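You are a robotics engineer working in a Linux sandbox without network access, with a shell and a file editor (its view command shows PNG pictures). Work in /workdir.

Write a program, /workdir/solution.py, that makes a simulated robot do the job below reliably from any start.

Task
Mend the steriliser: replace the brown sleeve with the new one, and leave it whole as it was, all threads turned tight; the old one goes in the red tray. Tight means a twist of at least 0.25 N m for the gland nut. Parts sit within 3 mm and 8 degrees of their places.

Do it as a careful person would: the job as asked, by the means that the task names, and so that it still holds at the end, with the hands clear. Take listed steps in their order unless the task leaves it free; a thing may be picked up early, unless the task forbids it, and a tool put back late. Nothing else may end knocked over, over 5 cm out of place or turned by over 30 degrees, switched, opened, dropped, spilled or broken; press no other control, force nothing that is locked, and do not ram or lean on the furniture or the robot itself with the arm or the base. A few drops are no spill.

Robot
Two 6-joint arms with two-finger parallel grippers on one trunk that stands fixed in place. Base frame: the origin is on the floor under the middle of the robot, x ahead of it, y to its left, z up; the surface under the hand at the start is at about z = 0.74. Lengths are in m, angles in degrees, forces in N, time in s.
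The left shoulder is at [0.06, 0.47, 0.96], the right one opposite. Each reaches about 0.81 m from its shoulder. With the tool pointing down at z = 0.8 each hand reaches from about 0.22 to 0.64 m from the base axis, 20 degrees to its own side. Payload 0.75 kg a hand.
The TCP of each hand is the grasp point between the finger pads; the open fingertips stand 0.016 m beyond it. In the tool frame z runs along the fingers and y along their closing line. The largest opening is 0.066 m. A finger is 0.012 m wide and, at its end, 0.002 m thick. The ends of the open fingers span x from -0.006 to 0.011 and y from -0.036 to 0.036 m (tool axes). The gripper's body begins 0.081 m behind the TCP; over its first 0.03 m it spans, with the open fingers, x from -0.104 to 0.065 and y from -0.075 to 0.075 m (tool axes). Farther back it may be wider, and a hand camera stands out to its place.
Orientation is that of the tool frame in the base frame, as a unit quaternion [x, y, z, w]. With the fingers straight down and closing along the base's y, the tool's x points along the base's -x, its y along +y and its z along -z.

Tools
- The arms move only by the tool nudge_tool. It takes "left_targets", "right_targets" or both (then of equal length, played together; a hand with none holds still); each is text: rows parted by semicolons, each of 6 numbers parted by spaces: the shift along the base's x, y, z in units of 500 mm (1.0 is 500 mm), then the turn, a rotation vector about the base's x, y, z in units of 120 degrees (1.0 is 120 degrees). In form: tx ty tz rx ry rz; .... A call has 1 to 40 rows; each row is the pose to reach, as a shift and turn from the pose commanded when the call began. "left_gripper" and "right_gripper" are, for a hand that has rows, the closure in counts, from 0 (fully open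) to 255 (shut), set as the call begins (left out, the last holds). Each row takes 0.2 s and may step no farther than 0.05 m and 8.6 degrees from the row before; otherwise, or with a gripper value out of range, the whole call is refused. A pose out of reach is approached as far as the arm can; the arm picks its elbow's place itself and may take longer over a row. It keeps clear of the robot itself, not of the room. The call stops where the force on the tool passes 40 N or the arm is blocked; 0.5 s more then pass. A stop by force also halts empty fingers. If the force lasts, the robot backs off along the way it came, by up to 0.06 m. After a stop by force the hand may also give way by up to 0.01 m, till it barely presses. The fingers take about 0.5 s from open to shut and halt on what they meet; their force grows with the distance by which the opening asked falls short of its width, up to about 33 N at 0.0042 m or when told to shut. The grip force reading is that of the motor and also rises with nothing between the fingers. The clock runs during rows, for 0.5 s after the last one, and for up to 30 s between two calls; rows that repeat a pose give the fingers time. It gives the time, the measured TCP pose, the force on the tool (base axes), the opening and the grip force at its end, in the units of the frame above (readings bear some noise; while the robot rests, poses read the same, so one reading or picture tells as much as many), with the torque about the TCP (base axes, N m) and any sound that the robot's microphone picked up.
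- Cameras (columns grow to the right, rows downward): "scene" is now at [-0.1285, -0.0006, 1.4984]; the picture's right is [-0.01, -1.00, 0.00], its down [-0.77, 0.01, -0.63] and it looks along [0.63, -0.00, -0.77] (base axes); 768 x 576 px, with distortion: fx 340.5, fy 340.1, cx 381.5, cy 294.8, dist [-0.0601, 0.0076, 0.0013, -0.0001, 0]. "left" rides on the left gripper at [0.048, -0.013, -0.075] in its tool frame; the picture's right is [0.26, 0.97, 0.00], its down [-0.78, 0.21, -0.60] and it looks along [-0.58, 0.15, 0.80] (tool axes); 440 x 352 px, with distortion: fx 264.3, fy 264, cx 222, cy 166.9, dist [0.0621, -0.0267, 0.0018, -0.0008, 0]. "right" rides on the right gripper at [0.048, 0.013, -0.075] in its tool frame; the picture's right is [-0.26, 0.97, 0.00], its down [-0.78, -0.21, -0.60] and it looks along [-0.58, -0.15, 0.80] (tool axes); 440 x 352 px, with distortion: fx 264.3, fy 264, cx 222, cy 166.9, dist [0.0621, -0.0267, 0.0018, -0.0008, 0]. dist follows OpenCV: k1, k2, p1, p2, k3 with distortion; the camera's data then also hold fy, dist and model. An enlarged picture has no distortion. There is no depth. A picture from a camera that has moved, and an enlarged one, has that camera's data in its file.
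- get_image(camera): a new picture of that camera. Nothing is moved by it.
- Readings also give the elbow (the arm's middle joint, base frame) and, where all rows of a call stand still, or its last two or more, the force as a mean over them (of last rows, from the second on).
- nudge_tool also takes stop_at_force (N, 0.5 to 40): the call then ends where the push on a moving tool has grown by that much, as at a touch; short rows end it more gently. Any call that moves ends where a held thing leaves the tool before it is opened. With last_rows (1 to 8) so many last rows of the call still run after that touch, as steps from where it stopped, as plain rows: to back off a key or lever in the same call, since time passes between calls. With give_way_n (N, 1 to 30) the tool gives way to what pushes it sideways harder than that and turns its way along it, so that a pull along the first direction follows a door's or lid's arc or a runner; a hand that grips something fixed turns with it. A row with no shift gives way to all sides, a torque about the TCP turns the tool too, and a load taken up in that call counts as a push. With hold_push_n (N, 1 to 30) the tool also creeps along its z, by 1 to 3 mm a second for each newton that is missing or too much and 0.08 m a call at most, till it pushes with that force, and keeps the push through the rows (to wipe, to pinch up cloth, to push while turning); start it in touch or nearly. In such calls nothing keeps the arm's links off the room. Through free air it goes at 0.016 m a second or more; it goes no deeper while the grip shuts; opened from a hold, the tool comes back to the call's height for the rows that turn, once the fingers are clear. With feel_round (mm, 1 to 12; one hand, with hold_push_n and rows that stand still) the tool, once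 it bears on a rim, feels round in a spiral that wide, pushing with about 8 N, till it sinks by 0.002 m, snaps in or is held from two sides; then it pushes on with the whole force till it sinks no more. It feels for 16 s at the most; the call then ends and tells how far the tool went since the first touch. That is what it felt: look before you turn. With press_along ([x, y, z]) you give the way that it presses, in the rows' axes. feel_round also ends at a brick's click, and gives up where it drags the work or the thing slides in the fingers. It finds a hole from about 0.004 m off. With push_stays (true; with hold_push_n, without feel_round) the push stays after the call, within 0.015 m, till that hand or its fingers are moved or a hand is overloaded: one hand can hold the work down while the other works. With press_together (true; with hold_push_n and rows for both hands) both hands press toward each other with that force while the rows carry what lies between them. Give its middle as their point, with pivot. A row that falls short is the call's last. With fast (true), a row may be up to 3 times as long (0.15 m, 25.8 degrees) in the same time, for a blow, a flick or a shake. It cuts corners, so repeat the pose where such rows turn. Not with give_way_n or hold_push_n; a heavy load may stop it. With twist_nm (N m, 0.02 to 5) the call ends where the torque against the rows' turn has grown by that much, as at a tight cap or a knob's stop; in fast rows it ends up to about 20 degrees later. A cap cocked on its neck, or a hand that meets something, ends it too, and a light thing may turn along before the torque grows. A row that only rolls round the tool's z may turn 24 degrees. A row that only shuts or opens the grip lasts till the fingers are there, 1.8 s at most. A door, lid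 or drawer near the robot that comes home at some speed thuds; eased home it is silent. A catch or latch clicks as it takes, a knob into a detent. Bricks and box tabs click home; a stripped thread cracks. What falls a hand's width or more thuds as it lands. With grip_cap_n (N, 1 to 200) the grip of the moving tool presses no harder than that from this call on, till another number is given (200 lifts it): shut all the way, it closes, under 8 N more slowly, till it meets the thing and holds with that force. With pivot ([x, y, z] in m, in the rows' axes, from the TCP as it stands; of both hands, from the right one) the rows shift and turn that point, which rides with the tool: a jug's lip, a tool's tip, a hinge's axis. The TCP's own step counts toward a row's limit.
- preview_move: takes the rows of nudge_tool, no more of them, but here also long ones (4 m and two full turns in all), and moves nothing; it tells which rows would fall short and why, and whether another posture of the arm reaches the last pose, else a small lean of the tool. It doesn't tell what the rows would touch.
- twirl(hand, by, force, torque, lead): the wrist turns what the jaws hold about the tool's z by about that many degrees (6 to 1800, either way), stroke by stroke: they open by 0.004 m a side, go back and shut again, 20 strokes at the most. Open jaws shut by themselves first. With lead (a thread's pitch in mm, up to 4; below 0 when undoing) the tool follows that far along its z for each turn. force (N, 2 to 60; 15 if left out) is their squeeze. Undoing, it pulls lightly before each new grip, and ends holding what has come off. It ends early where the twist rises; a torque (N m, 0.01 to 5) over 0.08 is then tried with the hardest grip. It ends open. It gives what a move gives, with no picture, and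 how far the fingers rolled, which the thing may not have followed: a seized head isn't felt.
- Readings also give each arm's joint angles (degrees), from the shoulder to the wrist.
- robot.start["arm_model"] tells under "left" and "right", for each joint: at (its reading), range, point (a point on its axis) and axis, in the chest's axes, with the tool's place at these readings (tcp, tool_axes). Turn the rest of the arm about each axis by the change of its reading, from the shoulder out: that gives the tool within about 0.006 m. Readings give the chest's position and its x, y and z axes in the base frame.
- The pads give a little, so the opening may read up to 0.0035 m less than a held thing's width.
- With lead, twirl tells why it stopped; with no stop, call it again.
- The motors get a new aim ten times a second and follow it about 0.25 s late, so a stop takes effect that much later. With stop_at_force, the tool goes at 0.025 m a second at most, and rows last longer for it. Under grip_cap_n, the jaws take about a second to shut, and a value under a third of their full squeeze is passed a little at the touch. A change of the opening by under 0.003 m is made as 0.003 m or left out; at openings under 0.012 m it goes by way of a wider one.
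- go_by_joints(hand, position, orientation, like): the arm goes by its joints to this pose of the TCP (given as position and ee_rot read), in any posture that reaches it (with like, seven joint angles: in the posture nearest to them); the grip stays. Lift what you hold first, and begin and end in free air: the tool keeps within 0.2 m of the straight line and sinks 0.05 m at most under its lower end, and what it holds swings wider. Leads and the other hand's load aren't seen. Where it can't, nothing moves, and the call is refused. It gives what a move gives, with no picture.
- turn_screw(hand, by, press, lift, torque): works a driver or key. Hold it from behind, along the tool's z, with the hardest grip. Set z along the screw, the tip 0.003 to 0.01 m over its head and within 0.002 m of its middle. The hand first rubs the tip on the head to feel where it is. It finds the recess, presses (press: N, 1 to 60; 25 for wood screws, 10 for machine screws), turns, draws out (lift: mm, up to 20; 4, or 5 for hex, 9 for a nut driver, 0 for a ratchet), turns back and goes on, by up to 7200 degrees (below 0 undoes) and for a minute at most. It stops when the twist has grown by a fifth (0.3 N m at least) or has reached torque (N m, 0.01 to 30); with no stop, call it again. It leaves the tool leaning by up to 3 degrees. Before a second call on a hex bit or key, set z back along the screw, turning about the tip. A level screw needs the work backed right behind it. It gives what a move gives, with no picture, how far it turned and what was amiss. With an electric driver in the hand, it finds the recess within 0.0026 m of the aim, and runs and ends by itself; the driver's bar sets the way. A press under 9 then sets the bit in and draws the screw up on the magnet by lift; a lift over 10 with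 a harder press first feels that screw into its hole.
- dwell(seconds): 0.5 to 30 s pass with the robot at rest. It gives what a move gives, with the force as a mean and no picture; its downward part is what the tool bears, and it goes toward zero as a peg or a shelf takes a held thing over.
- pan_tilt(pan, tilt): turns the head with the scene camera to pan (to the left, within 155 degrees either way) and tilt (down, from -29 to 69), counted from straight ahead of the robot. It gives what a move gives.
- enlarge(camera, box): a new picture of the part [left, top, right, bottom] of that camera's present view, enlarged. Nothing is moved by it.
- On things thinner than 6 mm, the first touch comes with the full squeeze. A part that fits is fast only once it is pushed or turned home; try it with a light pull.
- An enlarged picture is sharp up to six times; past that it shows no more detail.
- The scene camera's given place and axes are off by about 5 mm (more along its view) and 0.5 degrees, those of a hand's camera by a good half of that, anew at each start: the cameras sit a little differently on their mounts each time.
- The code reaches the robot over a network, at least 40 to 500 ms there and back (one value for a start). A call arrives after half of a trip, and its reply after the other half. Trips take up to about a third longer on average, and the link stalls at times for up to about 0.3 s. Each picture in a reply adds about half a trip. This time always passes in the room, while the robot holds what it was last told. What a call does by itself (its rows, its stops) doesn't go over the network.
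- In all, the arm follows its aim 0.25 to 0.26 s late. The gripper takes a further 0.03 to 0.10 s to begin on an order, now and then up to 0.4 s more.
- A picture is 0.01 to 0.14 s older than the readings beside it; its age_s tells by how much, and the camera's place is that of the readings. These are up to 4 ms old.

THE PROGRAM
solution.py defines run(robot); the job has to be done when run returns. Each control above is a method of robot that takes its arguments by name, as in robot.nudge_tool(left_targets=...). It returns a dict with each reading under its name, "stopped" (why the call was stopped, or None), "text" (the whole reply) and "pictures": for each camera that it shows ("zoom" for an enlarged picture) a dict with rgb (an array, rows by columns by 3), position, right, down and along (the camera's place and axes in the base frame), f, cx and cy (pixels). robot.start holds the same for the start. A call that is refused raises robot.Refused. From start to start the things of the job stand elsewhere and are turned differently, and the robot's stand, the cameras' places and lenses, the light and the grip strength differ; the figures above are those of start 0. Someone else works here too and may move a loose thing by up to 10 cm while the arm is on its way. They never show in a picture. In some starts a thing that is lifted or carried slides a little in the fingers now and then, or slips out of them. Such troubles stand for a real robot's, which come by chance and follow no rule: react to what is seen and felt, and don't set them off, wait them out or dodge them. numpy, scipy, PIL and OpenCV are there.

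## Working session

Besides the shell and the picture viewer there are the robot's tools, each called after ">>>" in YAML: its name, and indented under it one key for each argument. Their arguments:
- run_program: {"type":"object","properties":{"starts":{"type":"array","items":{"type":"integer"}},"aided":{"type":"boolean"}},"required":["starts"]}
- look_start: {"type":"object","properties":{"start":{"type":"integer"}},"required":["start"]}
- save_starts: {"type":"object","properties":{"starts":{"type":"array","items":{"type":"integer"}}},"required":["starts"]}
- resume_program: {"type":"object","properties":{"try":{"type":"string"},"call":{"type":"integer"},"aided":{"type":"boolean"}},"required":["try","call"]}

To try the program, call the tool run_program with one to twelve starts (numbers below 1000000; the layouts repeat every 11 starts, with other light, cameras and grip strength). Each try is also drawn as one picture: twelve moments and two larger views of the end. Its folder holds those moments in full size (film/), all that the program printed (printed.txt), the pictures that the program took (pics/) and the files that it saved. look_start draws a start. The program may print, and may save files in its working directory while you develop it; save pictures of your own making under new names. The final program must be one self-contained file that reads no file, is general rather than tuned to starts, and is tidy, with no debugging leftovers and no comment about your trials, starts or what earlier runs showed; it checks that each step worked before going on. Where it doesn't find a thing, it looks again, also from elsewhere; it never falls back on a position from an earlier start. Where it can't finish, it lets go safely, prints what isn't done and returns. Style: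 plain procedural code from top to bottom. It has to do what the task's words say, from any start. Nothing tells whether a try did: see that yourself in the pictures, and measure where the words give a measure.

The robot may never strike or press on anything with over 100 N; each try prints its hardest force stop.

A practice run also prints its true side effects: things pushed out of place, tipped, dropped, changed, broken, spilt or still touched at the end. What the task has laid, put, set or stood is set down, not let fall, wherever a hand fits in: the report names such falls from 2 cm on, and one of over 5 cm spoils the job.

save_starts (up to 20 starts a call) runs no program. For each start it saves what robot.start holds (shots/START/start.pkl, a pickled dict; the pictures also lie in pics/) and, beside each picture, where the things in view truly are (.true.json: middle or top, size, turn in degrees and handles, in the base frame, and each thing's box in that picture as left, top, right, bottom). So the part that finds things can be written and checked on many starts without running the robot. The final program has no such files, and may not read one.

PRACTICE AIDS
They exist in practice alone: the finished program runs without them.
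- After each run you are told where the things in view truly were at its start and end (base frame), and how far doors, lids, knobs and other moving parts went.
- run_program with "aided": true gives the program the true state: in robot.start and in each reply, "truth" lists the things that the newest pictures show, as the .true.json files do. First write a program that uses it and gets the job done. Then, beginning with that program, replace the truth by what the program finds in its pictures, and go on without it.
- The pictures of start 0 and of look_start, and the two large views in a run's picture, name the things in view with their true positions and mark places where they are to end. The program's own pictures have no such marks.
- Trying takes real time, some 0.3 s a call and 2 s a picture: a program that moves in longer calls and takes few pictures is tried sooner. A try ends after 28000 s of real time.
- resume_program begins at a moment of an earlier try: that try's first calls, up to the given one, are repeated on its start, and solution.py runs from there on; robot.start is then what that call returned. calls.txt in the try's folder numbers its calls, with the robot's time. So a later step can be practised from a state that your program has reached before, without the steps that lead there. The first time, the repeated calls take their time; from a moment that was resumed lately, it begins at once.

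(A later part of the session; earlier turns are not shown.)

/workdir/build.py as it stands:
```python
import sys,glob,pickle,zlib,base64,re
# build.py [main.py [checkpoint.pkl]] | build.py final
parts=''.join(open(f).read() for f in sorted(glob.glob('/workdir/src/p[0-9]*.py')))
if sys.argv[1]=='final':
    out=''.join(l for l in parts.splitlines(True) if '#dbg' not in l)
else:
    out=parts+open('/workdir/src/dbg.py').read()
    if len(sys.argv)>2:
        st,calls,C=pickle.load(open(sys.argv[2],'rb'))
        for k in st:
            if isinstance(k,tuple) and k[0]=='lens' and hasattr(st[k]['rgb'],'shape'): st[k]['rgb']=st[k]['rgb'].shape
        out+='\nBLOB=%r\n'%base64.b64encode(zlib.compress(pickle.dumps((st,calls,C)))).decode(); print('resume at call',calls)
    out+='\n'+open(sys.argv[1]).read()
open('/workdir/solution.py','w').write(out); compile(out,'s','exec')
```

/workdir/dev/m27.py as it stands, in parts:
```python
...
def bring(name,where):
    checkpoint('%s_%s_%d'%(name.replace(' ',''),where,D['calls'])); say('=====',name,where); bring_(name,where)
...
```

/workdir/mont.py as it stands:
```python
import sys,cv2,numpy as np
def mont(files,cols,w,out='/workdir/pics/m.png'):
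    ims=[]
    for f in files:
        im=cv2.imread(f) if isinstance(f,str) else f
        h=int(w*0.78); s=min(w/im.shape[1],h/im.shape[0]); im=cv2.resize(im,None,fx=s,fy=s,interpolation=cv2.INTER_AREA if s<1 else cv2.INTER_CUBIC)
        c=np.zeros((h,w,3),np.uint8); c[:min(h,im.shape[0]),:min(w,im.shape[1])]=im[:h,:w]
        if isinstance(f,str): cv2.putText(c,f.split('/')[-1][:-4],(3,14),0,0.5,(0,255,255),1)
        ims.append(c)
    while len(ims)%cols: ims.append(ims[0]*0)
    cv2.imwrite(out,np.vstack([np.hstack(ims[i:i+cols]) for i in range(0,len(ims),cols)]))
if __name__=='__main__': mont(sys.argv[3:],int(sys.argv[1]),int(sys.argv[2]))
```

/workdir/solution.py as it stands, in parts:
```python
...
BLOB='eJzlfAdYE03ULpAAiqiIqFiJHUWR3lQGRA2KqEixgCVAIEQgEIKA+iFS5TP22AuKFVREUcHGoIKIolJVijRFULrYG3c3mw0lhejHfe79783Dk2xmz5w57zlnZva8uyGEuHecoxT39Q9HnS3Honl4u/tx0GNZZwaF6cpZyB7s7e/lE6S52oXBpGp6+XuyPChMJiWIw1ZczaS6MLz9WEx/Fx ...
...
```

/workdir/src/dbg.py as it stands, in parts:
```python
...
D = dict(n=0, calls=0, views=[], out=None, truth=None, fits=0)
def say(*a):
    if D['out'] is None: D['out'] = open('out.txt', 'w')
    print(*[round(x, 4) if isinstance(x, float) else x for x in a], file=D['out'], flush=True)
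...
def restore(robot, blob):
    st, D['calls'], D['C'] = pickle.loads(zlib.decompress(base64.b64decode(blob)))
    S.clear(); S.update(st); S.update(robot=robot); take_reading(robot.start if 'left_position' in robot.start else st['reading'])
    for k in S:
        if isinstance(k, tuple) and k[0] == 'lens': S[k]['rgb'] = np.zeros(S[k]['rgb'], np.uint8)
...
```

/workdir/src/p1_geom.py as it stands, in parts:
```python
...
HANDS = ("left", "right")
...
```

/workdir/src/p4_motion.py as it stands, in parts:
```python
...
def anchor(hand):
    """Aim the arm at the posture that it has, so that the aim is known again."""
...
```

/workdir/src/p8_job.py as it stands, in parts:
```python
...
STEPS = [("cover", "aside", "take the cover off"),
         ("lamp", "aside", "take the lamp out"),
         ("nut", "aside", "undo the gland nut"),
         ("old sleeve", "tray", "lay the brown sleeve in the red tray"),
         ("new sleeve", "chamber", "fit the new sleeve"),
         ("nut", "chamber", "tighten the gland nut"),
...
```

```bash
cd /workdir; cat > dev/m29.py <<'EOF'
def run(robot):
    restore(robot,BLOB); D['draw']=False; D['C']=np.array([.436,.06,.75]); D['truth']=robot.start.get('truth')
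    for h in HANDS: anchor(h)
    for name,where,_ in STEPS[5:]:
        say('=====',name,where); bring(name,where)
    print('done')
EOF
python3 build.py dev/m29.py runs/040_start87/ck_nut_chamber*.pkl
```

```text
resume at call 347
```

>>> resume_program:
  try: "039_start87"
  call: 311
  aided: false

```text
start 87: the program ran to its end; ended at 881 s after 199 calls; force stops 0; side effects: none; picture: runs/042_start87/film.png
truly, at the start (base frame, m): new sleeve middle [0.339, 0.062, 0.823], turned 97.0 degrees; gland nut middle [0.436, 0.06, 0.9], turned -90.0 degrees; lamp cover middle [0.436, 0.06, 0.921], turned -90.0 degrees; scrap top [0.406, -0.135, 0.754], turned -90.0 degrees; red tray middle [0.406, -0.135, 0.765], turned -90.0 degrees; lamp chamber middle [0.436, 0.06, 0.822], turned -90.0 degrees; beige work board middle [0.391, 0.06, 0.775], turned -90.0 degrees; blue water sample middle [0.397, -0.295, 0.754], turned -178.0 degrees; brown sample box left front ear middle [0.309, -0.382, 0.741], turned to -0.0 degrees (shut 90.0, open 0.0)
truly, at the end (base frame, m): new sleeve middle [0.432, 0.06, 0.842], turned 81.0 degrees; gland nut middle [0.432, 0.06, 0.9], turned -96.0 degrees; lamp cover middle [0.432, 0.06, 0.921], turned -116.0 degrees; brown sleeve middle [0.404, -0.131, 0.768], turned 83.0 degrees; scrap top [0.406, -0.135, 0.754], turned -90.0 degrees; brown sample box inner wall middle [0.262, -0.485, 0.741], turned to 0.0 degrees (shut 90.0, open 0.0); brown sample box wall top middle [0.286, -0.485, 0.741], turned to -0.0 degrees (shut 90.0, open 0.0); brown sample box front wall middle [0.311, -0.485, 0.741], turned to -0.0 degrees (shut 90.0, open 0.0); brown sample box left front ear middle [0.309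, -0.382, 0.741], turned to -0.0 degrees (shut 90.0, open 0.0); brown sample box left side middle [0.399, -0.382, 0.741], turned to 0.0 degrees (shut 90.0, open 0.0); brown sample box middle [0.399, -0.485, 0.741], turned -90.0 degrees; brown sample box right front ear middle [0.309, -0.588, 0.741], turned to -0.0 degrees (shut 90.0, open 0.0); blue water sample middle [0.397, -0.295, 0.754], turned -178.0 degrees; brown sample box right side middle [0.4, -0.588, 0.741], turned to 0.0 degrees (shut 90.0, open 0.0); brown sample box left back ear middle [0.487, -0.382, 0.741], turned to 0.0 degrees (shut 90.0, open 0.0); brown sample box back wall middle [0.488, -0.485, 0.741], turned to -0.0 degrees (shut 90.0, open 0.0)
truly, parts that move: brown sample box left front ear turns from 90 (shut) to 0 (open) degrees: -0 at the start, -0 to -0 on the way, -0 at the end; brown sample box inner wall turns from 90 (shut) to 0 (open) degrees: 0 at the start, 0 to 0 on the way, 0 at the end; brown sample box wall top turns from 90 (shut) to 0 (open) degrees: -0 at the start, -0 to -0 on the way, -0 at the end; brown sample box front wall turns from 90 (shut) to 0 (open) degrees: -0 at the start, -0 to -0 on the way, -0 at the end; brown sample box left side turns from 90 (shut) to 0 (open) degrees: 0 at the start, 0 to 0 on the way, 0 at the end; brown sample box right front ear turns from 90 (shut) to 0 (open) degrees: -0 at the start, -0 to -0 on the way, -0 at the end; brown sample box right side turns from 90 (shut) to 0 (open) degrees: 0 at the start, 0 to 0 on the way, 0 at the end; brown sample box left back ear turns from 90 (shut) to 0 (open) degrees: 0 at the start, 0 to 0 on the way, 0 at the end
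done
```

```bash
cd /workdir; python3 build.py final; cp solution.py bak/final_043.py; rm -rf bak/src_043; cp -r src bak/src_043; diff bak/final_039.py solution.py
```

```text
1309c1309,1312
<     """Look at a likely part from a second side, and place it by both views."""
---
>     """Look at a likely part from a second side, and place it by both views.
> 
>     In a far posture the hand's camera may be some millimetres off; a clear sight of the part then does.
>     """
1319c1322,1323
<     return False
---
>     T, share = match(name, views[1:], 0.005, 1)
>     return share > 0.52 and len(views[1]["found"]) > 80 and shows(name, views[1], T) > 0.5
```

>>> run_program:
  starts: [88,89,90,91,92,93,94,95,96,97,98]
  aided: false

```text
start 88: the program ran to its end; ended at 812 s after 481 calls; force stops 0; side effects: none; picture: runs/043_start88/film.png
truly, at the start (base frame, m): new sleeve middle [0.421, 0.11, 0.823], turned -56.0 degrees; gland nut middle [0.436, -0.04, 0.9], turned -90.0 degrees; lamp cover middle [0.436, -0.04, 0.921], turned -90.0 degrees; scrap top [0.406, -0.235, 0.754], turned -90.0 degrees; lamp chamber middle [0.436, -0.04, 0.822], turned -90.0 degrees; beige work board middle [0.391, -0.04, 0.775], turned -90.0 degrees; red tray middle [0.406, -0.235, 0.765], turned -90.0 degrees; blue water sample middle [0.397, -0.395, 0.754], turned -178.0 degrees
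truly, at the end (base frame, m): new sleeve middle [0.44, -0.041, 0.842], turned -111.0 degrees; gland nut middle [0.44, -0.04, 0.9], turned -99.0 degrees; lamp cover middle [0.44, -0.04, 0.921], turned -53.0 degrees; brown sleeve middle [0.405, -0.243, 0.768], turned -92.0 degrees; scrap top [0.406, -0.235, 0.754], turned -90.0 degrees; brown sample box left front ear middle [0.309, -0.482, 0.741], turned to -0.0 degrees (shut 90.0, open 0.0); blue water sample middle [0.397, -0.395, 0.754], turned -178.0 degrees; brown sample box left side middle [0.399, -0.482, 0.741], turned to 0.0 degrees (shut 90.0, open 0.0); brown sample box inner wall middle [0.262, -0.585, 0.741], turned to 0.0 degrees (shut 90.0, open 0.0); brown sample box wall top middle [0.286, -0.585, 0.741], turned to -0.0 degrees (shut 90.0, open 0.0); brown sample box front wall middle [0.311, -0.585, 0.741], turned to -0.0 degrees (shut 90.0, open 0.0); brown sample box middle [0.4, -0.585, 0.741], turned -90.0 degrees; brown sample box left back ear middle [0.487, -0.482, 0.741], turned to 0.0 degrees (shut 90.0, open 0.0); red tray middle [0.406, -0.235, 0.765], turned -90.0 degrees; brown sample box right front ear middle [0.309, -0.688, 0.741], turned to -0.0 degrees (shut 90.0, open 0.0); brown sample box back wall middle [0.488, -0.585, 0.741], turned to -0.0 degrees (shut 90.0, open 0.0)
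truly, parts that move: brown sample box left front ear turns from 90 (shut) to 0 (open) degrees: -0 at the start, -0 to -0 on the way, -0 at the end; brown sample box left side turns from 90 (shut) to 0 (open) degrees: 0 at the start, 0 to 0 on the way, 0 at the end; brown sample box inner wall turns from 90 (shut) to 0 (open) degrees: 0 at the start, 0 to 0 on the way, 0 at the end; brown sample box wall top turns from 90 (shut) to 0 (open) degrees: -0 at the start, -0 to -0 on the way, -0 at the end; brown sample box front wall turns from 90 (shut) to 0 (open) degrees: -0 at the start, -0 to -0 on the way, -0 at the end; brown sample box left back ear turns from 90 (shut) to 0 (open) degrees: 0 at the start, 0 to 0 on the way, 0 at the end; brown sample box right front ear turns from 90 (shut) to 0 (open) degrees: -0 at the start, -0 to -0 on the way, -0 at the end; brown sample box back wall turns from 90 (shut) to 0 (open) degrees: -0 at the start, -0 to -0 on the way, -0 at the end
The steriliser is mended.

start 89: the program ran to its end; ended at 938 s after 480 calls; force stops 1, the hardest at 40 N; side effects: none; picture: runs/043_start89/film.png
truly, at the start (base frame, m): new sleeve middle [0.548, 0.157, 0.794], turned 67.0 degrees; gland nut middle [0.386, 0.11, 0.9], turned -90.0 degrees; lamp cover middle [0.386, 0.11, 0.921], turned -90.0 degrees; scrap top [0.356, -0.085, 0.754], turned -90.0 degrees; lamp chamber middle [0.386, 0.11, 0.822], turned -90.0 degrees; red tray middle [0.356, -0.085, 0.765], turned -90.0 degrees; beige work board middle [0.341, 0.11, 0.775], turned -90.0 degrees; blue water sample middle [0.346, -0.245, 0.754], turned -178.0 degrees; brown sample box left front ear middle [0.259, -0.332, 0.741], turned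 to -0.0 degrees (shut 90.0, open 0.0); brown sample box left side middle [0.349, -0.332, 0.741], turned to 0.0 degrees (shut 90.0, open 0.0)
truly, at the end (base frame, m): new sleeve middle [0.385, 0.109, 0.842], turned 106.0 degrees; gland nut middle [0.385, 0.109, 0.9], turned -72.0 degrees; lamp cover middle [0.385, 0.109, 0.921], turned -10.0 degrees; brown sleeve middle [0.357, -0.079, 0.768], turned 98.0 degrees; scrap top [0.356, -0.085, 0.754], turned -90.0 degrees; brown sample box front wall middle [0.261, -0.435, 0.741], turned to -0.0 degrees (shut 90.0, open 0.0); brown sample box wall top middle [0.236, -0.435, 0.741], turned to -0.0 degrees (shut 90.0, open 0.0); brown sample box inner wall middle [0.212, -0.435, 0.741], turned to 0.0 degrees (shut 90.0, open 0.0); brown sample box middle [0.349, -0.435, 0.741], turned -90.0 degrees; brown sample box right front ear middle [0.259, -0.538, 0.741], turned to -0.0 degrees (shut 90.0, open 0.0); brown sample box left front ear middle [0.259, -0.332, 0.741], turned to -0.0 degrees (shut 90.0, open 0.0); brown sample box right side middle [0.349, -0.538, 0.741], turned to 0.0 degrees (shut 90.0, open 0.0); brown sample box left side middle [0.349, -0.332, 0.741], turned to 0.0 degrees (shut 90.0, open 0.0); brown sample box back wall middle [0.438, -0.435, 0.741], turned to -0.0 degrees (shut 90.0, open 0.0); red water sample middle [0.286, -0.635, 0.754], turned 174.0 degrees; blue water sample middle [0.346, -0.245, 0.754], turned -178.0 degrees
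truly, parts that move: brown sample box left front ear turns from 90 (shut) to 0 (open) degrees: -0 at the start, -0 to -0 on the way, -0 at the end; brown sample box left side turns from 90 (shut) to 0 (open) degrees: 0 at the start, 0 to 0 on the way, 0 at the end; brown sample box front wall turns from 90 (shut) to 0 (open) degrees: -0 at the start, -0 to -0 on the way, -0 at the end; brown sample box wall top turns from 90 (shut) to 0 (open) degrees: -0 at the start, -0 to -0 on the way, -0 at the end; brown sample box inner wall turns from 90 (shut) to 0 (open) degrees: 0 at the start, 0 to 0 on the way, 0 at the end; brown sample box right front ear turns from 90 (shut) to 0 (open) degrees: -0 at the start, -0 to -0 on the way, -0 at the end; brown sample box right side turns from 90 (shut) to 0 (open) degrees: 0 at the start, 0 to 0 on the way, 0 at the end; brown sample box back wall turns from 90 (shut) to 0 (open) degrees: -0 at the start, -0 to -0 on the way, -0 at the end
Trying again: the cover is not where it was
The steriliser is mended.

start 90: the program ran to its end; ended at 908 s after 453 calls; force stops 0; side effects: none; picture: runs/043_start90/film.png
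truly, at the start (base frame, m): new sleeve middle [0.538, 0.267, 0.823], turned 131.0 degrees; gland nut middle [0.436, 0.16, 0.9], turned -90.0 degrees; lamp cover middle [0.436, 0.16, 0.921], turned -90.0 degrees; scrap top [0.406, -0.035, 0.754], turned -90.0 degrees; red tray middle [0.406, -0.035, 0.765], turned -90.0 degrees; lamp chamber middle [0.436, 0.16, 0.822], turned -90.0 degrees; beige work board middle [0.391, 0.16, 0.775], turned -90.0 degrees; blue water sample middle [0.396, -0.195, 0.754], turned -178.0 degrees; brown sample box left front ear middle [0.309, -0.282, 0.741], turned to -0.0 degrees (shut 90.0, open 0.0); brown sample box left side middle [0.399, -0.282, 0.741], turned to 0.0 degrees (shut 90.0, open 0.0)
truly, at the end (base frame, m): new sleeve middle [0.435, 0.158, 0.842], turned 145.0 degrees; gland nut middle [0.435, 0.159, 0.9], turned 42.0 degrees; lamp cover middle [0.435, 0.159, 0.921], turned -104.0 degrees; brown sleeve middle [0.406, -0.032, 0.768], turned 83.0 degrees; scrap top [0.406, -0.035, 0.754], turned -90.0 degrees; brown sample box right front ear middle [0.309, -0.488, 0.741], turned to -0.0 degrees (shut 90.0, open 0.0); brown sample box inner wall middle [0.262, -0.385, 0.741], turned to 0.0 degrees (shut 90.0, open 0.0); brown sample box wall top middle [0.286, -0.385, 0.741], turned to -0.0 degrees (shut 90.0, open 0.0); brown sample box front wall middle [0.311, -0.385, 0.741], turned to -0.0 degrees (shut 90.0, open 0.0); red water sample middle [0.336, -0.585, 0.754], turned 174.0 degrees; brown sample box right side middle [0.399, -0.488, 0.741], turned to 0.0 degrees (shut 90.0, open 0.0); brown sample box middle [0.399, -0.385, 0.741], turned -90.0 degrees; brown sample box left front ear middle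 [0.309, -0.282, 0.741], turned to -0.0 degrees (shut 90.0, open 0.0); brown sample box left side middle [0.399, -0.282, 0.741], turned to 0.0 degrees (shut 90.0, open 0.0); brown sample box right back ear middle [0.487, -0.488, 0.741], turned to 0.0 degrees (shut 90.0, open 0.0); green water sample middle [0.466, -0.585, 0.754], turned -175.0 degrees
truly, parts that move: brown sample box left front ear turns from 90 (shut) to 0 (open) degrees: -0 at the start, -0 to -0 on the way, -0 at the end; brown sample box left side turns from 90 (shut) to 0 (open) degrees: 0 at the start, 0 to 0 on the way, 0 at the end; brown sample box inner wall turns from 90 (shut) to 0 (open) degrees: 0 at the start, 0 to 0 on the way, 0 at the end; brown sample box wall top turns from 90 (shut) to 0 (open) degrees: -0 at the start, -0 to -0 on the way, -0 at the end; brown sample box right front ear turns from 90 (shut) to 0 (open) degrees: -0 at the start, -0 to -0 on the way, -0 at the end; brown sample box front wall turns from 90 (shut) to 0 (open) degrees: -0 at the start, -0 to -0 on the way, -0 at the end; brown sample box right side turns from 90 (shut) to 0 (open) degrees: 0 at the start, 0 to 0 on the way, 0 at the end; brown sample box back wall turns from 90 (shut) to 0 (open) degrees: -0 at the start, -0 to -0 on the way, -0 at the end
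The steriliser is mended.

start 91: the program ran to its end; ended at 823 s after 465 calls; force stops 0; side effects: none; picture: runs/043_start91/film.png
truly, at the start (base frame, m): new sleeve middle [0.406, 0.173, 0.823], turned 124.0 degrees; gland nut middle [0.436, 0.06, 0.9], turned -90.0 degrees; lamp cover middle [0.436, 0.06, 0.921], turned -90.0 degrees; scrap top [0.406, -0.135, 0.754], turned -90.0 degrees; lamp chamber middle [0.436, 0.06, 0.822], turned -90.0 degrees; red tray middle [0.406, -0.135, 0.765], turned -90.0 degrees; beige work board middle [0.391, 0.06, 0.775], turned -90.0 degrees; blue water sample middle [0.396, -0.295, 0.754], turned -178.0 degrees
truly, at the end (base frame, m): new sleeve middle [0.435, 0.058, 0.842], turned 74.0 degrees; gland nut middle [0.435, 0.057, 0.9], turned -76.0 degrees; lamp cover middle [0.435, 0.057, 0.921], turned -83.0 degrees; brown sleeve middle [0.406, -0.138, 0.768], turned -86.0 degrees; scrap top [0.406, -0.135, 0.754], turned -90.0 degrees; brown sample box inner wall middle [0.262, -0.485, 0.741], turned to 0.0 degrees (shut 90.0, open 0.0); brown sample box wall top middle [0.286, -0.485, 0.741], turned to -0.0 degrees (shut 90.0, open 0.0); brown sample box front wall middle [0.311, -0.485, 0.741], turned to -0.0 degrees (shut 90.0, open 0.0); brown sample box left front ear middle [0.309, -0.382, 0.741], turned to -0.0 degrees (shut 90.0, open 0.0); brown sample box middle [0.399, -0.485, 0.741], turned -90.0 degrees; brown sample box left side middle [0.399, -0.382, 0.741], turned to 0.0 degrees (shut 90.0, open 0.0); brown sample box right front ear middle [0.309, -0.588, 0.741], turned to -0.0 degrees (shut 90.0, open 0.0); blue water sample middle [0.396, -0.295, 0.754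], turned -178.0 degrees; brown sample box right side middle [0.399, -0.588, 0.741], turned to 0.0 degrees (shut 90.0, open 0.0); brown sample box back wall middle [0.488, -0.485, 0.741], turned to -0.0 degrees (shut 90.0, open 0.0); brown sample box left back ear middle [0.487, -0.382, 0.741], turned to 0.0 degrees (shut 90.0, open 0.0)
truly, parts that move: brown sample box left front ear turns from 90 (shut) to 0 (open) degrees: -0 at the start, -0 to -0 on the way, -0 at the end; brown sample box inner wall turns from 90 (shut) to 0 (open) degrees: 0 at the start, 0 to 0 on the way, 0 at the end; brown sample box wall top turns from 90 (shut) to 0 (open) degrees: -0 at the start, -0 to -0 on the way, -0 at the end; brown sample box front wall turns from 90 (shut) to 0 (open) degrees: -0 at the start, -0 to -0 on the way, -0 at the end; brown sample box left side turns from 90 (shut) to 0 (open) degrees: 0 at the start, 0 to 0 on the way, 0 at the end; brown sample box right front ear turns from 90 (shut) to 0 (open) degrees: -0 at the start, -0 to -0 on the way, -0 at the end; brown sample box right side turns from 90 (shut) to 0 (open) degrees: 0 at the start, 0 to 0 on the way, 0 at the end; brown sample box back wall turns from 90 (shut) to 0 (open) degrees: -0 at the start, -0 to -0 on the way, -0 at the end
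The steriliser is mended.

start 92: the program ran to its end; ended at 803 s after 470 calls; force stops 0; side effects: none; picture: runs/043_start92/film.png
truly, at the start (base frame, m): new sleeve middle [0.412, 0.214, 0.823], turned -66.0 degrees; gland nut middle [0.436, 0.06, 0.9], turned -90.0 degrees; lamp cover middle [0.436, 0.06, 0.921], turned -90.0 degrees; scrap top [0.406, -0.135, 0.754], turned -90.0 degrees; red tray middle [0.406, -0.135, 0.765], turned -90.0 degrees; lamp chamber middle [0.436, 0.06, 0.822], turned -90.0 degrees; beige work board middle [0.391, 0.06, 0.775], turned -90.0 degrees; steriliser leaflet middle [0.666, 0.133, 0.873], turned -92.0 degrees; blue water sample middle [0.396, -0.295, 0.754], turned -178.0 degrees; brown sample box left front ear middle [0.309, -0.382, 0.741], turned to -0.0 degrees (shut 90.0, open 0.0)
truly, at the end (base frame, m): new sleeve middle [0.439, 0.055, 0.842], turned -111.0 degrees; gland nut middle [0.439, 0.055, 0.9], turned 127.0 degrees; lamp cover middle [0.439, 0.055, 0.921], turned -78.0 degrees; brown sleeve middle [0.407, -0.131, 0.768], turned -78.0 degrees; scrap top [0.406, -0.135, 0.754], turned -90.0 degrees; brown sample box inner wall middle [0.262, -0.485, 0.741], turned to 0.0 degrees (shut 90.0, open 0.0); brown sample box wall top middle [0.286, -0.485, 0.741], turned to -0.0 degrees (shut 90.0, open 0.0); brown sample box front wall middle [0.311, -0.485, 0.741], turned to -0.0 degrees (shut 90.0, open 0.0); brown sample box left front ear middle [0.309, -0.382, 0.741], turned to -0.0 degrees (shut 90.0, open 0.0); brown sample box middle [0.399, -0.485, 0.741], turned -90.0 degrees; brown sample box left side middle [0.399, -0.382, 0.741], turned to 0.0 degrees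 (shut 90.0, open 0.0); brown sample box right front ear middle [0.309, -0.588, 0.741], turned to -0.0 degrees (shut 90.0, open 0.0); blue water sample middle [0.396, -0.295, 0.754], turned -178.0 degrees; brown sample box right side middle [0.399, -0.588, 0.741], turned to 0.0 degrees (shut 90.0, open 0.0); brown sample box back wall middle [0.488, -0.485, 0.741], turned to -0.0 degrees (shut 90.0, open 0.0); brown sample box left back ear middle [0.487, -0.382, 0.741], turned to 0.0 degrees (shut 90.0, open 0.0)
truly, parts that move: brown sample box left front ear turns from 90 (shut) to 0 (open) degrees: -0 at the start, -0 to -0 on the way, -0 at the end; brown sample box inner wall turns from 90 (shut) to 0 (open) degrees: 0 at the start, 0 to 0 on the way, 0 at the end; brown sample box wall top turns from 90 (shut) to 0 (open) degrees: -0 at the start, -0 to -0 on the way, -0 at the end; brown sample box front wall turns from 90 (shut) to 0 (open) degrees: -0 at the start, -0 to -0 on the way, -0 at the end; brown sample box left side turns from 90 (shut) to 0 (open) degrees: 0 at the start, 0 to 0 on the way, 0 at the end; brown sample box right front ear turns from 90 (shut) to 0 (open) degrees: -0 at the start, -0 to -0 on the way, -0 at the end; brown sample box right side turns from 90 (shut) to 0 (open) degrees: 0 at the start, 0 to 0 on the way, 0 at the end; brown sample box back wall turns from 90 (shut) to 0 (open) degrees: -0 at the start, -0 to -0 on the way, -0 at the end
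The steriliser is mended.

start 93: the program ran to its end; ended at 988 s after 565 calls; force stops 0; side effects: none; picture: runs/043_start93/film.png
truly, at the start (base frame, m): new sleeve middle [0.385, 0.185, 0.823], turned 47.0 degrees; gland nut middle [0.386, 0.01, 0.9], turned -90.0 degrees; lamp cover middle [0.386, 0.01, 0.921], turned -90.0 degrees; scrap top [0.356, -0.185, 0.754], turned -90.0 degrees; lamp chamber middle [0.386, 0.01, 0.822], turned -90.0 degrees; red tray middle [0.356, -0.185, 0.765], turned -90.0 degrees; beige work board middle [0.341, 0.01, 0.775], turned -90.0 degrees; blue water sample middle [0.346, -0.345, 0.754], turned -178.0 degrees; steriliser leaflet middle [0.641, 0.011, 0.873], turned -82.0 degrees
truly, at the end (base frame, m): new sleeve middle [0.389, 0.004, 0.842], turned -151.0 degrees; gland nut middle [0.389, 0.004, 0.9], turned 171.0 degrees; lamp cover middle [0.389, 0.004, 0.921], turned -89.0 degrees; brown sleeve middle [0.353, -0.183, 0.768], turned 98.0 degrees; scrap top [0.356, -0.185, 0.754], turned -90.0 degrees; brown sample box left front ear middle [0.259, -0.432, 0.741], turned to -0.0 degrees (shut 90.0, open 0.0); blue water sample middle [0.346, -0.345, 0.754], turned -178.0 degrees; brown sample box left side middle [0.349, -0.432, 0.741], turned to 0.0 degrees (shut 90.0, open 0.0); brown sample box front wall middle [0.261, -0.535, 0.741], turned to -0.0 degrees (shut 90.0, open 0.0); brown sample box wall top middle [0.236, -0.535, 0.741], turned to -0.0 degrees (shut 90.0, open 0.0); brown sample box inner wall middle [0.212, -0.535, 0.741], turned to 0.0 degrees (shut 90.0, open 0.0); brown sample box middle [0.349, -0.535, 0.741], turned -90.0 degrees; brown sample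 box left back ear middle [0.437, -0.432, 0.741], turned to 0.0 degrees (shut 90.0, open 0.0); brown sample box back wall middle [0.438, -0.535, 0.741], turned to -0.0 degrees (shut 90.0, open 0.0); brown sample box right front ear middle [0.259, -0.638, 0.741], turned to -0.0 degrees (shut 90.0, open 0.0); brown sample box right side middle [0.349, -0.638, 0.741], turned to 0.0 degrees (shut 90.0, open 0.0)
truly, parts that move: brown sample box left front ear turns from 90 (shut) to 0 (open) degrees: -0 at the start, -0 to -0 on the way, -0 at the end; brown sample box left side turns from 90 (shut) to 0 (open) degrees: 0 at the start, 0 to 0 on the way, 0 at the end; brown sample box front wall turns from 90 (shut) to 0 (open) degrees: -0 at the start, -0 to -0 on the way, -0 at the end; brown sample box wall top turns from 90 (shut) to 0 (open) degrees: -0 at the start, -0 to -0 on the way, -0 at the end; brown sample box inner wall turns from 90 (shut) to 0 (open) degrees: 0 at the start, 0 to 0 on the way, 0 at the end; brown sample box left back ear turns from 90 (shut) to 0 (open) degrees: 0 at the start, 0 to 0 on the way, 0 at the end; brown sample box back wall turns from 90 (shut) to 0 (open) degrees: -0 at the start, -0 to -0 on the way, -0 at the end; brown sample box right front ear turns from 90 (shut) to 0 (open) degrees: -0 at the start, -0 to -0 on the way, -0 at the end
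The steriliser is mended.

start 94: the program ran to its end; ended at 897 s after 477 calls; force stops 0; side effects: none; picture: runs/043_start94/film.png
truly, at the start (base frame, m): new sleeve middle [0.528, 0.211, 0.823], turned -168.0 degrees; gland nut middle [0.486, 0.11, 0.9], turned -90.0 degrees; lamp cover middle [0.486, 0.11, 0.921], turned -90.0 degrees; scrap top [0.456, -0.085, 0.754], turned -90.0 degrees; red tray middle [0.456, -0.085, 0.765], turned -90.0 degrees; lamp chamber middle [0.486, 0.11, 0.822], turned -90.0 degrees; beige work board middle [0.441, 0.11, 0.775], turned -90.0 degrees; blue water sample middle [0.446, -0.245, 0.754], turned -178.0 degrees; brown sample box left front ear middle [0.359, -0.332, 0.741], turned to -0.0 degrees (shut 90.0, open 0.0); brown sample box left side middle [0.449, -0.332, 0.741], turned to 0.0 degrees (shut 90.0, open 0.0)
truly, at the end (base frame, m): new sleeve middle [0.488, 0.102, 0.842], turned 172.0 degrees; gland nut middle [0.488, 0.103, 0.9], turned -80.0 degrees; lamp cover middle [0.488, 0.103, 0.921], turned -102.0 degrees; brown sleeve middle [0.459, -0.089, 0.768], turned -65.0 degrees; scrap top [0.456, -0.085, 0.754], turned -90.0 degrees; brown sample box inner wall middle [0.312, -0.435, 0.741], turned to 0.0 degrees (shut 90.0, open 0.0); brown sample box wall top middle [0.336, -0.435, 0.741], turned to -0.0 degrees (shut 90.0, open 0.0); brown sample box front wall middle [0.361, -0.435, 0.741], turned to -0.0 degrees (shut 90.0, open 0.0); brown sample box right front ear middle [0.359, -0.538, 0.741], turned to -0.0 degrees (shut 90.0, open 0.0); brown sample box left front ear middle [0.359, -0.332, 0.741], turned to -0.0 degrees (shut 90.0, open 0.0); brown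 sample box middle [0.449, -0.435, 0.741], turned -90.0 degrees; red water sample middle [0.386, -0.635, 0.754], turned 174.0 degrees; brown sample box right side middle [0.449, -0.538, 0.741], turned to 0.0 degrees (shut 90.0, open 0.0); brown sample box left side middle [0.449, -0.332, 0.741], turned to 0.0 degrees (shut 90.0, open 0.0); blue water sample middle [0.446, -0.245, 0.754], turned -178.0 degrees
truly, parts that move: brown sample box left front ear turns from 90 (shut) to 0 (open) degrees: -0 at the start, -0 to -0 on the way, -0 at the end; brown sample box left side turns from 90 (shut) to 0 (open) degrees: 0 at the start, 0 to 0 on the way, 0 at the end; brown sample box inner wall turns from 90 (shut) to 0 (open) degrees: 0 at the start, 0 to 0 on the way, 0 at the end; brown sample box wall top turns from 90 (shut) to 0 (open) degrees: -0 at the start, -0 to -0 on the way, -0 at the end; brown sample box front wall turns from 90 (shut) to 0 (open) degrees: -0 at the start, -0 to -0 on the way, -0 at the end; brown sample box right front ear turns from 90 (shut) to 0 (open) degrees: -0 at the start, -0 to -0 on the way, -0 at the end; brown sample box right side turns from 90 (shut) to 0 (open) degrees: 0 at the start, 0 to 0 on the way, 0 at the end; brown sample box back wall turns from 90 (shut) to 0 (open) degrees: -0 at the start, -0 to -0 on the way, -0 at the end
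The steriliser is mended.

start 95: the program ran to its end; ended at 931 s after 473 calls; force stops 0; side effects: none; picture: runs/043_start95/film.png
truly, at the start (base frame, m): new sleeve middle [0.536, 0.099, 0.823], turned -94.0 degrees; gland nut middle [0.436, 0.11, 0.9], turned -90.0 degrees; lamp cover middle [0.436, 0.11, 0.921], turned -90.0 degrees; scrap top [0.406, -0.085, 0.754], turned -90.0 degrees; red tray middle [0.406, -0.085, 0.765], turned -90.0 degrees; lamp chamber middle [0.436, 0.11, 0.822], turned -90.0 degrees; beige work board middle [0.391, 0.11, 0.775], turned -90.0 degrees; blue water sample middle [0.396, -0.245, 0.754], turned -178.0 degrees; brown sample box left front ear middle [0.309, -0.332, 0.741], turned to -0.0 degrees (shut 90.0, open 0.0); brown sample box left side middle [0.399, -0.332, 0.741], turned to 0.0 degrees (shut 90.0, open 0.0)
truly, at the end (base frame, m): new sleeve middle [0.437, 0.11, 0.842], turned -103.0 degrees; gland nut middle [0.437, 0.111, 0.9], turned 49.0 degrees; lamp cover middle [0.437, 0.111, 0.921], turned -96.0 degrees; brown sleeve middle [0.407, -0.084, 0.768], turned 88.0 degrees; scrap top [0.406, -0.085, 0.754], turned -90.0 degrees; brown sample box inner wall middle [0.262, -0.435, 0.741], turned to 0.0 degrees (shut 90.0, open 0.0); brown sample box wall top middle [0.286, -0.435, 0.741], turned to -0.0 degrees (shut 90.0, open 0.0); brown sample box front wall middle [0.311, -0.435, 0.741], turned to -0.0 degrees (shut 90.0, open 0.0); brown sample box left front ear middle [0.309, -0.332, 0.741], turned to -0.0 degrees (shut 90.0, open 0.0); brown sample box right front ear middle [0.309, -0.538, 0.741], turned to -0.0 degrees (shut 90.0, open 0.0); brown sample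 box middle [0.399, -0.435, 0.741], turned -90.0 degrees; brown sample box left side middle [0.399, -0.332, 0.741], turned to 0.0 degrees (shut 90.0, open 0.0); brown sample box right side middle [0.399, -0.538, 0.741], turned to 0.0 degrees (shut 90.0, open 0.0); red water sample middle [0.336, -0.635, 0.754], turned 174.0 degrees; blue water sample middle [0.396, -0.245, 0.754], turned -178.0 degrees; brown sample box back wall middle [0.488, -0.435, 0.741], turned to -0.0 degrees (shut 90.0, open 0.0)
truly, parts that move: brown sample box left front ear turns from 90 (shut) to 0 (open) degrees: -0 at the start, -0 to -0 on the way, -0 at the end; brown sample box left side turns from 90 (shut) to 0 (open) degrees: 0 at the start, 0 to 0 on the way, 0 at the end; brown sample box inner wall turns from 90 (shut) to 0 (open) degrees: 0 at the start, 0 to 0 on the way, 0 at the end; brown sample box wall top turns from 90 (shut) to 0 (open) degrees: -0 at the start, -0 to -0 on the way, -0 at the end; brown sample box front wall turns from 90 (shut) to 0 (open) degrees: -0 at the start, -0 to -0 on the way, -0 at the end; brown sample box right front ear turns from 90 (shut) to 0 (open) degrees: -0 at the start, -0 to -0 on the way, -0 at the end; brown sample box right side turns from 90 (shut) to 0 (open) degrees: 0 at the start, 0 to 0 on the way, 0 at the end; brown sample box back wall turns from 90 (shut) to 0 (open) degrees: -0 at the start, -0 to -0 on the way, -0 at the end
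The steriliser is mended.

start 96: the program ran to its end; ended at 832 s after 476 calls; force stops 0; side effects: none; picture: runs/043_start96/film.png
truly, at the start (base frame, m): new sleeve middle [0.453, 0.202, 0.823], turned -141.0 degrees; gland nut middle [0.436, -0.04, 0.9], turned -90.0 degrees; lamp cover middle [0.436, -0.04, 0.921], turned -90.0 degrees; scrap top [0.406, -0.235, 0.754], turned -90.0 degrees; lamp chamber middle [0.436, -0.04, 0.822], turned -90.0 degrees; red tray middle [0.406, -0.235, 0.765], turned -90.0 degrees; beige work board middle [0.391, -0.04, 0.775], turned -90.0 degrees; blue water sample middle [0.396, -0.395, 0.754], turned -178.0 degrees; brown sample box left front ear middle [0.309, -0.482, 0.741], turned to -0.0 degrees (shut 90.0, open 0.0)
truly, at the end (base frame, m): new sleeve middle [0.435, -0.04, 0.842], turned -126.0 degrees; gland nut middle [0.435, -0.04, 0.9], turned 16.0 degrees; lamp cover middle [0.435, -0.04, 0.921], turned -99.0 degrees; brown sleeve middle [0.407, -0.233, 0.768], turned 97.0 degrees; scrap top [0.406, -0.235, 0.754], turned -90.0 degrees; brown sample box left front ear middle [0.309, -0.482, 0.741], turned to -0.0 degrees (shut 90.0, open 0.0); blue water sample middle [0.396, -0.395, 0.754], turned -178.0 degrees; brown sample box inner wall middle [0.262, -0.585, 0.741], turned to 0.0 degrees (shut 90.0, open 0.0); brown sample box wall top middle [0.286, -0.585, 0.741], turned to -0.0 degrees (shut 90.0, open 0.0); brown sample box left side middle [0.399, -0.482, 0.741], turned to 0.0 degrees (shut 90.0, open 0.0); brown sample box front wall middle [0.311, -0.585, 0.741], turned to -0.0 degrees (shut 90.0, open 0.0); brown sample box middle [0.399, -0.585,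 0.741], turned -90.0 degrees; red tray middle [0.406, -0.235, 0.765], turned -90.0 degrees; brown sample box left back ear middle [0.487, -0.482, 0.741], turned to 0.0 degrees (shut 90.0, open 0.0); brown sample box right front ear middle [0.309, -0.688, 0.741], turned to -0.0 degrees (shut 90.0, open 0.0)
truly, parts that move: brown sample box left front ear turns from 90 (shut) to 0 (open) degrees: -0 at the start, -0 to -0 on the way, -0 at the end; brown sample box left side turns from 90 (shut) to 0 (open) degrees: 0 at the start, 0 to 0 on the way, 0 at the end; brown sample box inner wall turns from 90 (shut) to 0 (open) degrees: 0 at the start, 0 to 0 on the way, 0 at the end; brown sample box wall top turns from 90 (shut) to 0 (open) degrees: -0 at the start, -0 to -0 on the way, -0 at the end; brown sample box front wall turns from 90 (shut) to 0 (open) degrees: -0 at the start, -0 to -0 on the way, -0 at the end; brown sample box left back ear turns from 90 (shut) to 0 (open) degrees: 0 at the start, 0 to 0 on the way, 0 at the end; brown sample box right front ear turns from 90 (shut) to 0 (open) degrees: -0 at the start, -0 to -0 on the way, -0 at the end; brown sample box back wall turns from 90 (shut) to 0 (open) degrees: -0 at the start, -0 to -0 on the way, -0 at the end
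The steriliser is mended.

start 97: the program ran to its end; ended at 866 s after 548 calls; force stops 1, the hardest at 46 N; side effects: none; picture: runs/043_start97/film.png
truly, at the start (base frame, m): new sleeve middle [0.3, -0.035, 0.823], turned -90.0 degrees; gland nut middle [0.386, 0.01, 0.9], turned -90.0 degrees; lamp cover middle [0.386, 0.01, 0.921], turned -90.0 degrees; scrap top [0.356, -0.185, 0.754], turned -90.0 degrees; red tray middle [0.356, -0.185, 0.765], turned -90.0 degrees; lamp chamber middle [0.386, 0.01, 0.822], turned -90.0 degrees; beige work board middle [0.341, 0.01, 0.775], turned -90.0 degrees; blue water sample middle [0.346, -0.345, 0.754], turned -178.0 degrees; steriliser leaflet middle [0.641, 0.082, 0.873], turned -100.0 degrees; brown sample box left side middle [0.349, -0.432, 0.741], turned to 0.0 degrees (shut 90.0, open 0.0); brown sample box left front ear middle [0.259, -0.432, 0.741], turned to -0.0 degrees (shut 90.0, open 0.0); brown sample box left back ear middle [0.437, -0.432, 0.741], turned to 0.0 degrees (shut 90.0, open 0.0)
truly, at the end (base frame, m): new sleeve middle [0.387, 0.009, 0.842], turned -90.0 degrees; lamp tube middle [0.311, 0.185, 0.824], turned -49.0 degrees; gland nut middle [0.312, 0.32, 0.753], turned -6.0 degrees; lamp cover middle [0.369, 0.306, 0.756], turned 20.0 degrees; brown sleeve middle [0.36, -0.184, 0.768], turned 82.0 degrees; scrap top [0.356, -0.185, 0.754], turned -90.0 degrees; brown sample box left front ear middle [0.259, -0.432, 0.741], turned to -0.0 degrees (shut 90.0, open 0.0); brown sample box left side middle [0.349, -0.432, 0.741], turned to 0.0 degrees (shut 90.0, open 0.0); brown sample box front wall middle [0.261, -0.535, 0.741], turned to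 -0.0 degrees (shut 90.0, open 0.0); blue water sample middle [0.346, -0.345, 0.754], turned -178.0 degrees; brown sample box wall top middle [0.236, -0.535, 0.741], turned to -0.0 degrees (shut 90.0, open 0.0); brown sample box middle [0.349, -0.535, 0.741], turned -90.0 degrees; brown sample box inner wall middle [0.212, -0.535, 0.741], turned to 0.0 degrees (shut 90.0, open 0.0); brown sample box left back ear middle [0.437, -0.432, 0.741], turned to 0.0 degrees (shut 90.0, open 0.0); brown sample box back wall middle [0.438, -0.535, 0.741], turned to -0.0 degrees (shut 90.0, open 0.0); brown sample box right front ear middle [0.259, -0.638, 0.741], turned to -0.0 degrees (shut 90.0, open 0.0)
truly, parts that move: brown sample box left side turns from 90 (shut) to 0 (open) degrees: 0 at the start, 0 to 0 on the way, 0 at the end; brown sample box left front ear turns from 90 (shut) to 0 (open) degrees: -0 at the start, -0 to -0 on the way, -0 at the end; brown sample box left back ear turns from 90 (shut) to 0 (open) degrees: 0 at the start, 0 to 0 on the way, 0 at the end; brown sample box front wall turns from 90 (shut) to 0 (open) degrees: -0 at the start, -0 to -0 on the way, -0 at the end; brown sample box wall top turns from 90 (shut) to 0 (open) degrees: -0 at the start, -0 to -0 on the way, -0 at the end; brown sample box inner wall turns from 90 (shut) to 0 (open) degrees: 0 at the start, 0 to 0 on the way, 0 at the end; brown sample box back wall turns from 90 (shut) to 0 (open) degrees: -0 at the start, -0 to -0 on the way, -0 at the end; brown sample box right front ear turns from 90 (shut) to 0 (open) degrees: -0 at the start, -0 to -0 on the way, -0 at the end
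Trying again: the nut cannot be seen in the fingers
Trying again: the nut cannot be seen in the fingers
Trying again: the nut cannot be seen in the fingers
Trying again: the nut cannot be seen in the fingers
Trying again: the nut cannot be seen in the fingers
Trying again: the nut cannot be seen in the fingers
Trying again: the nut cannot be seen in the fingers
Trying again: the nut cannot be seen in the fingers
Trying again: the nut cannot be seen in the fingers
Trying again: the nut cannot be seen in the fingers
Stopped: the nut did not get to its place
Not done: tighten the gland nut; put the lamp back; press the cover on; see that the brown sleeve still lies in the tray

start 98: the program ran to its end; ended at 840 s after 474 calls; force stops 0; side effects: none; picture: runs/043_start98/film.png
truly, at the start (base frame, m): new sleeve middle [0.339, 0.062, 0.823], turned 97.0 degrees; gland nut middle [0.436, 0.06, 0.9], turned -90.0 degrees; lamp cover middle [0.436, 0.06, 0.921], turned -90.0 degrees; scrap top [0.406, -0.135, 0.754], turned -90.0 degrees; lamp chamber middle [0.436, 0.06, 0.822], turned -90.0 degrees; beige work board middle [0.391, 0.06, 0.775], turned -90.0 degrees; red tray middle [0.406, -0.135, 0.765], turned -90.0 degrees; blue water sample middle [0.397, -0.295, 0.754], turned -178.0 degrees; steriliser leaflet middle [0.693, 0.055, 0.873], turned -81.0 degrees
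truly, at the end (base frame, m): new sleeve middle [0.434, 0.06, 0.842], turned 78.0 degrees; gland nut middle [0.434, 0.06, 0.9], turned -92.0 degrees; lamp cover middle [0.434, 0.06, 0.921], turned -69.0 degrees; brown sleeve middle [0.404, -0.13, 0.768], turned 82.0 degrees; scrap top [0.406, -0.135, 0.754], turned -90.0 degrees; brown sample box inner wall middle [0.262, -0.485, 0.741], turned to 0.0 degrees (shut 90.0, open 0.0); brown sample box wall top middle [0.286, -0.485, 0.741], turned to -0.0 degrees (shut 90.0, open 0.0); brown sample box front wall middle [0.311, -0.485, 0.741], turned to -0.0 degrees (shut 90.0, open 0.0); brown sample box left front ear middle [0.309, -0.382, 0.741], turned to -0.0 degrees (shut 90.0, open 0.0); brown sample box middle [0.399, -0.485, 0.741], turned -90.0 degrees; brown sample box left side middle [0.399, -0.382, 0.741], turned to 0.0 degrees (shut 90.0, open 0.0); brown sample box right front ear middle [0.309, -0.588, 0.741], turned to -0.0 degrees (shut 90.0, open 0.0); blue water sample middle [0.397, -0.295, 0.754], turned -178.0 degrees; brown sample box right side middle [0.4, -0.588, 0.741], turned to 0.0 degrees (shut 90.0, open 0.0); brown sample box back wall middle [0.488, -0.485, 0.741], turned to -0.0 degrees (shut 90.0, open 0.0); brown sample box left back ear middle [0.487, -0.382, 0.741], turned to 0.0 degrees (shut 90.0, open 0.0)
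truly, parts that move: brown sample box inner wall turns from 90 (shut) to 0 (open) degrees: 0 at the start, 0 to 0 on the way, 0 at the end; brown sample box wall top turns from 90 (shut) to 0 (open) degrees: -0 at the start, -0 to -0 on the way, -0 at the end; brown sample box front wall turns from 90 (shut) to 0 (open) degrees: -0 at the start, -0 to -0 on the way, -0 at the end; brown sample box left front ear turns from 90 (shut) to 0 (open) degrees: -0 at the start, -0 to -0 on the way, -0 at the end; brown sample box left side turns from 90 (shut) to 0 (open) degrees: 0 at the start, 0 to 0 on the way, 0 at the end; brown sample box right front ear turns from 90 (shut) to 0 (open) degrees: -0 at the start, -0 to -0 on the way, -0 at the end; brown sample box right side turns from 90 (shut) to 0 (open) degrees: 0 at the start, 0 to 0 on the way, 0 at the end; brown sample box back wall turns from 90 (shut) to 0 (open) degrees: -0 at the start, -0 to -0 on the way, -0 at the end
The steriliser is mended.
```

```bash
cd /workdir; grep -n -i "stop\|force" runs/043_start97/calls.txt | head; ls runs/043_start97/pics | grep png | sort -n | awk -F_ '$1>335' | head -50 | tr '\n' ' '; python3 mont.py 5 320 $(ls runs/043_start97/pics | grep png | sort -n | awk -F_ '$1>=350 {print "runs/043_start97/pics/"$0}' | head -25)
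```

```text
336_zoom.png 337_zoom.png 338_zoom.png 339_zoom.png 342_zoom.png 344_zoom.png 355_zoom.png 356_zoom.png 358_zoom.png 360_zoom.png 361_zoom.png 366_zoom.png 367_zoom.png 373_zoom.png 374_zoom.png 379_zoom.png 380_zoom.png 385_zoom.png 386_zoom.png 393_zoom.png 394_zoom.png 395_zoom.png 396_zoom.png 398_zoom.png 400_zoom.png 401_zoom.png 405_zoom.png 406_zoom.png 412_zoom.png 413_zoom.png 414_zoom.png 415_zoom.png 418_zoom.png 420_zoom.png 421_zoom.png 426_zoom.png 427_zoom.png 433_zoom.png 434_zoom.png 435_zoom.png 436_zoom.png 438_zoom.png 441_zoom.png 442_zoom.png 444_zoom.png 445_zoom.png 451_zoom.png 452_zoom.png 453_zoom.png 454_zoom.png 
```

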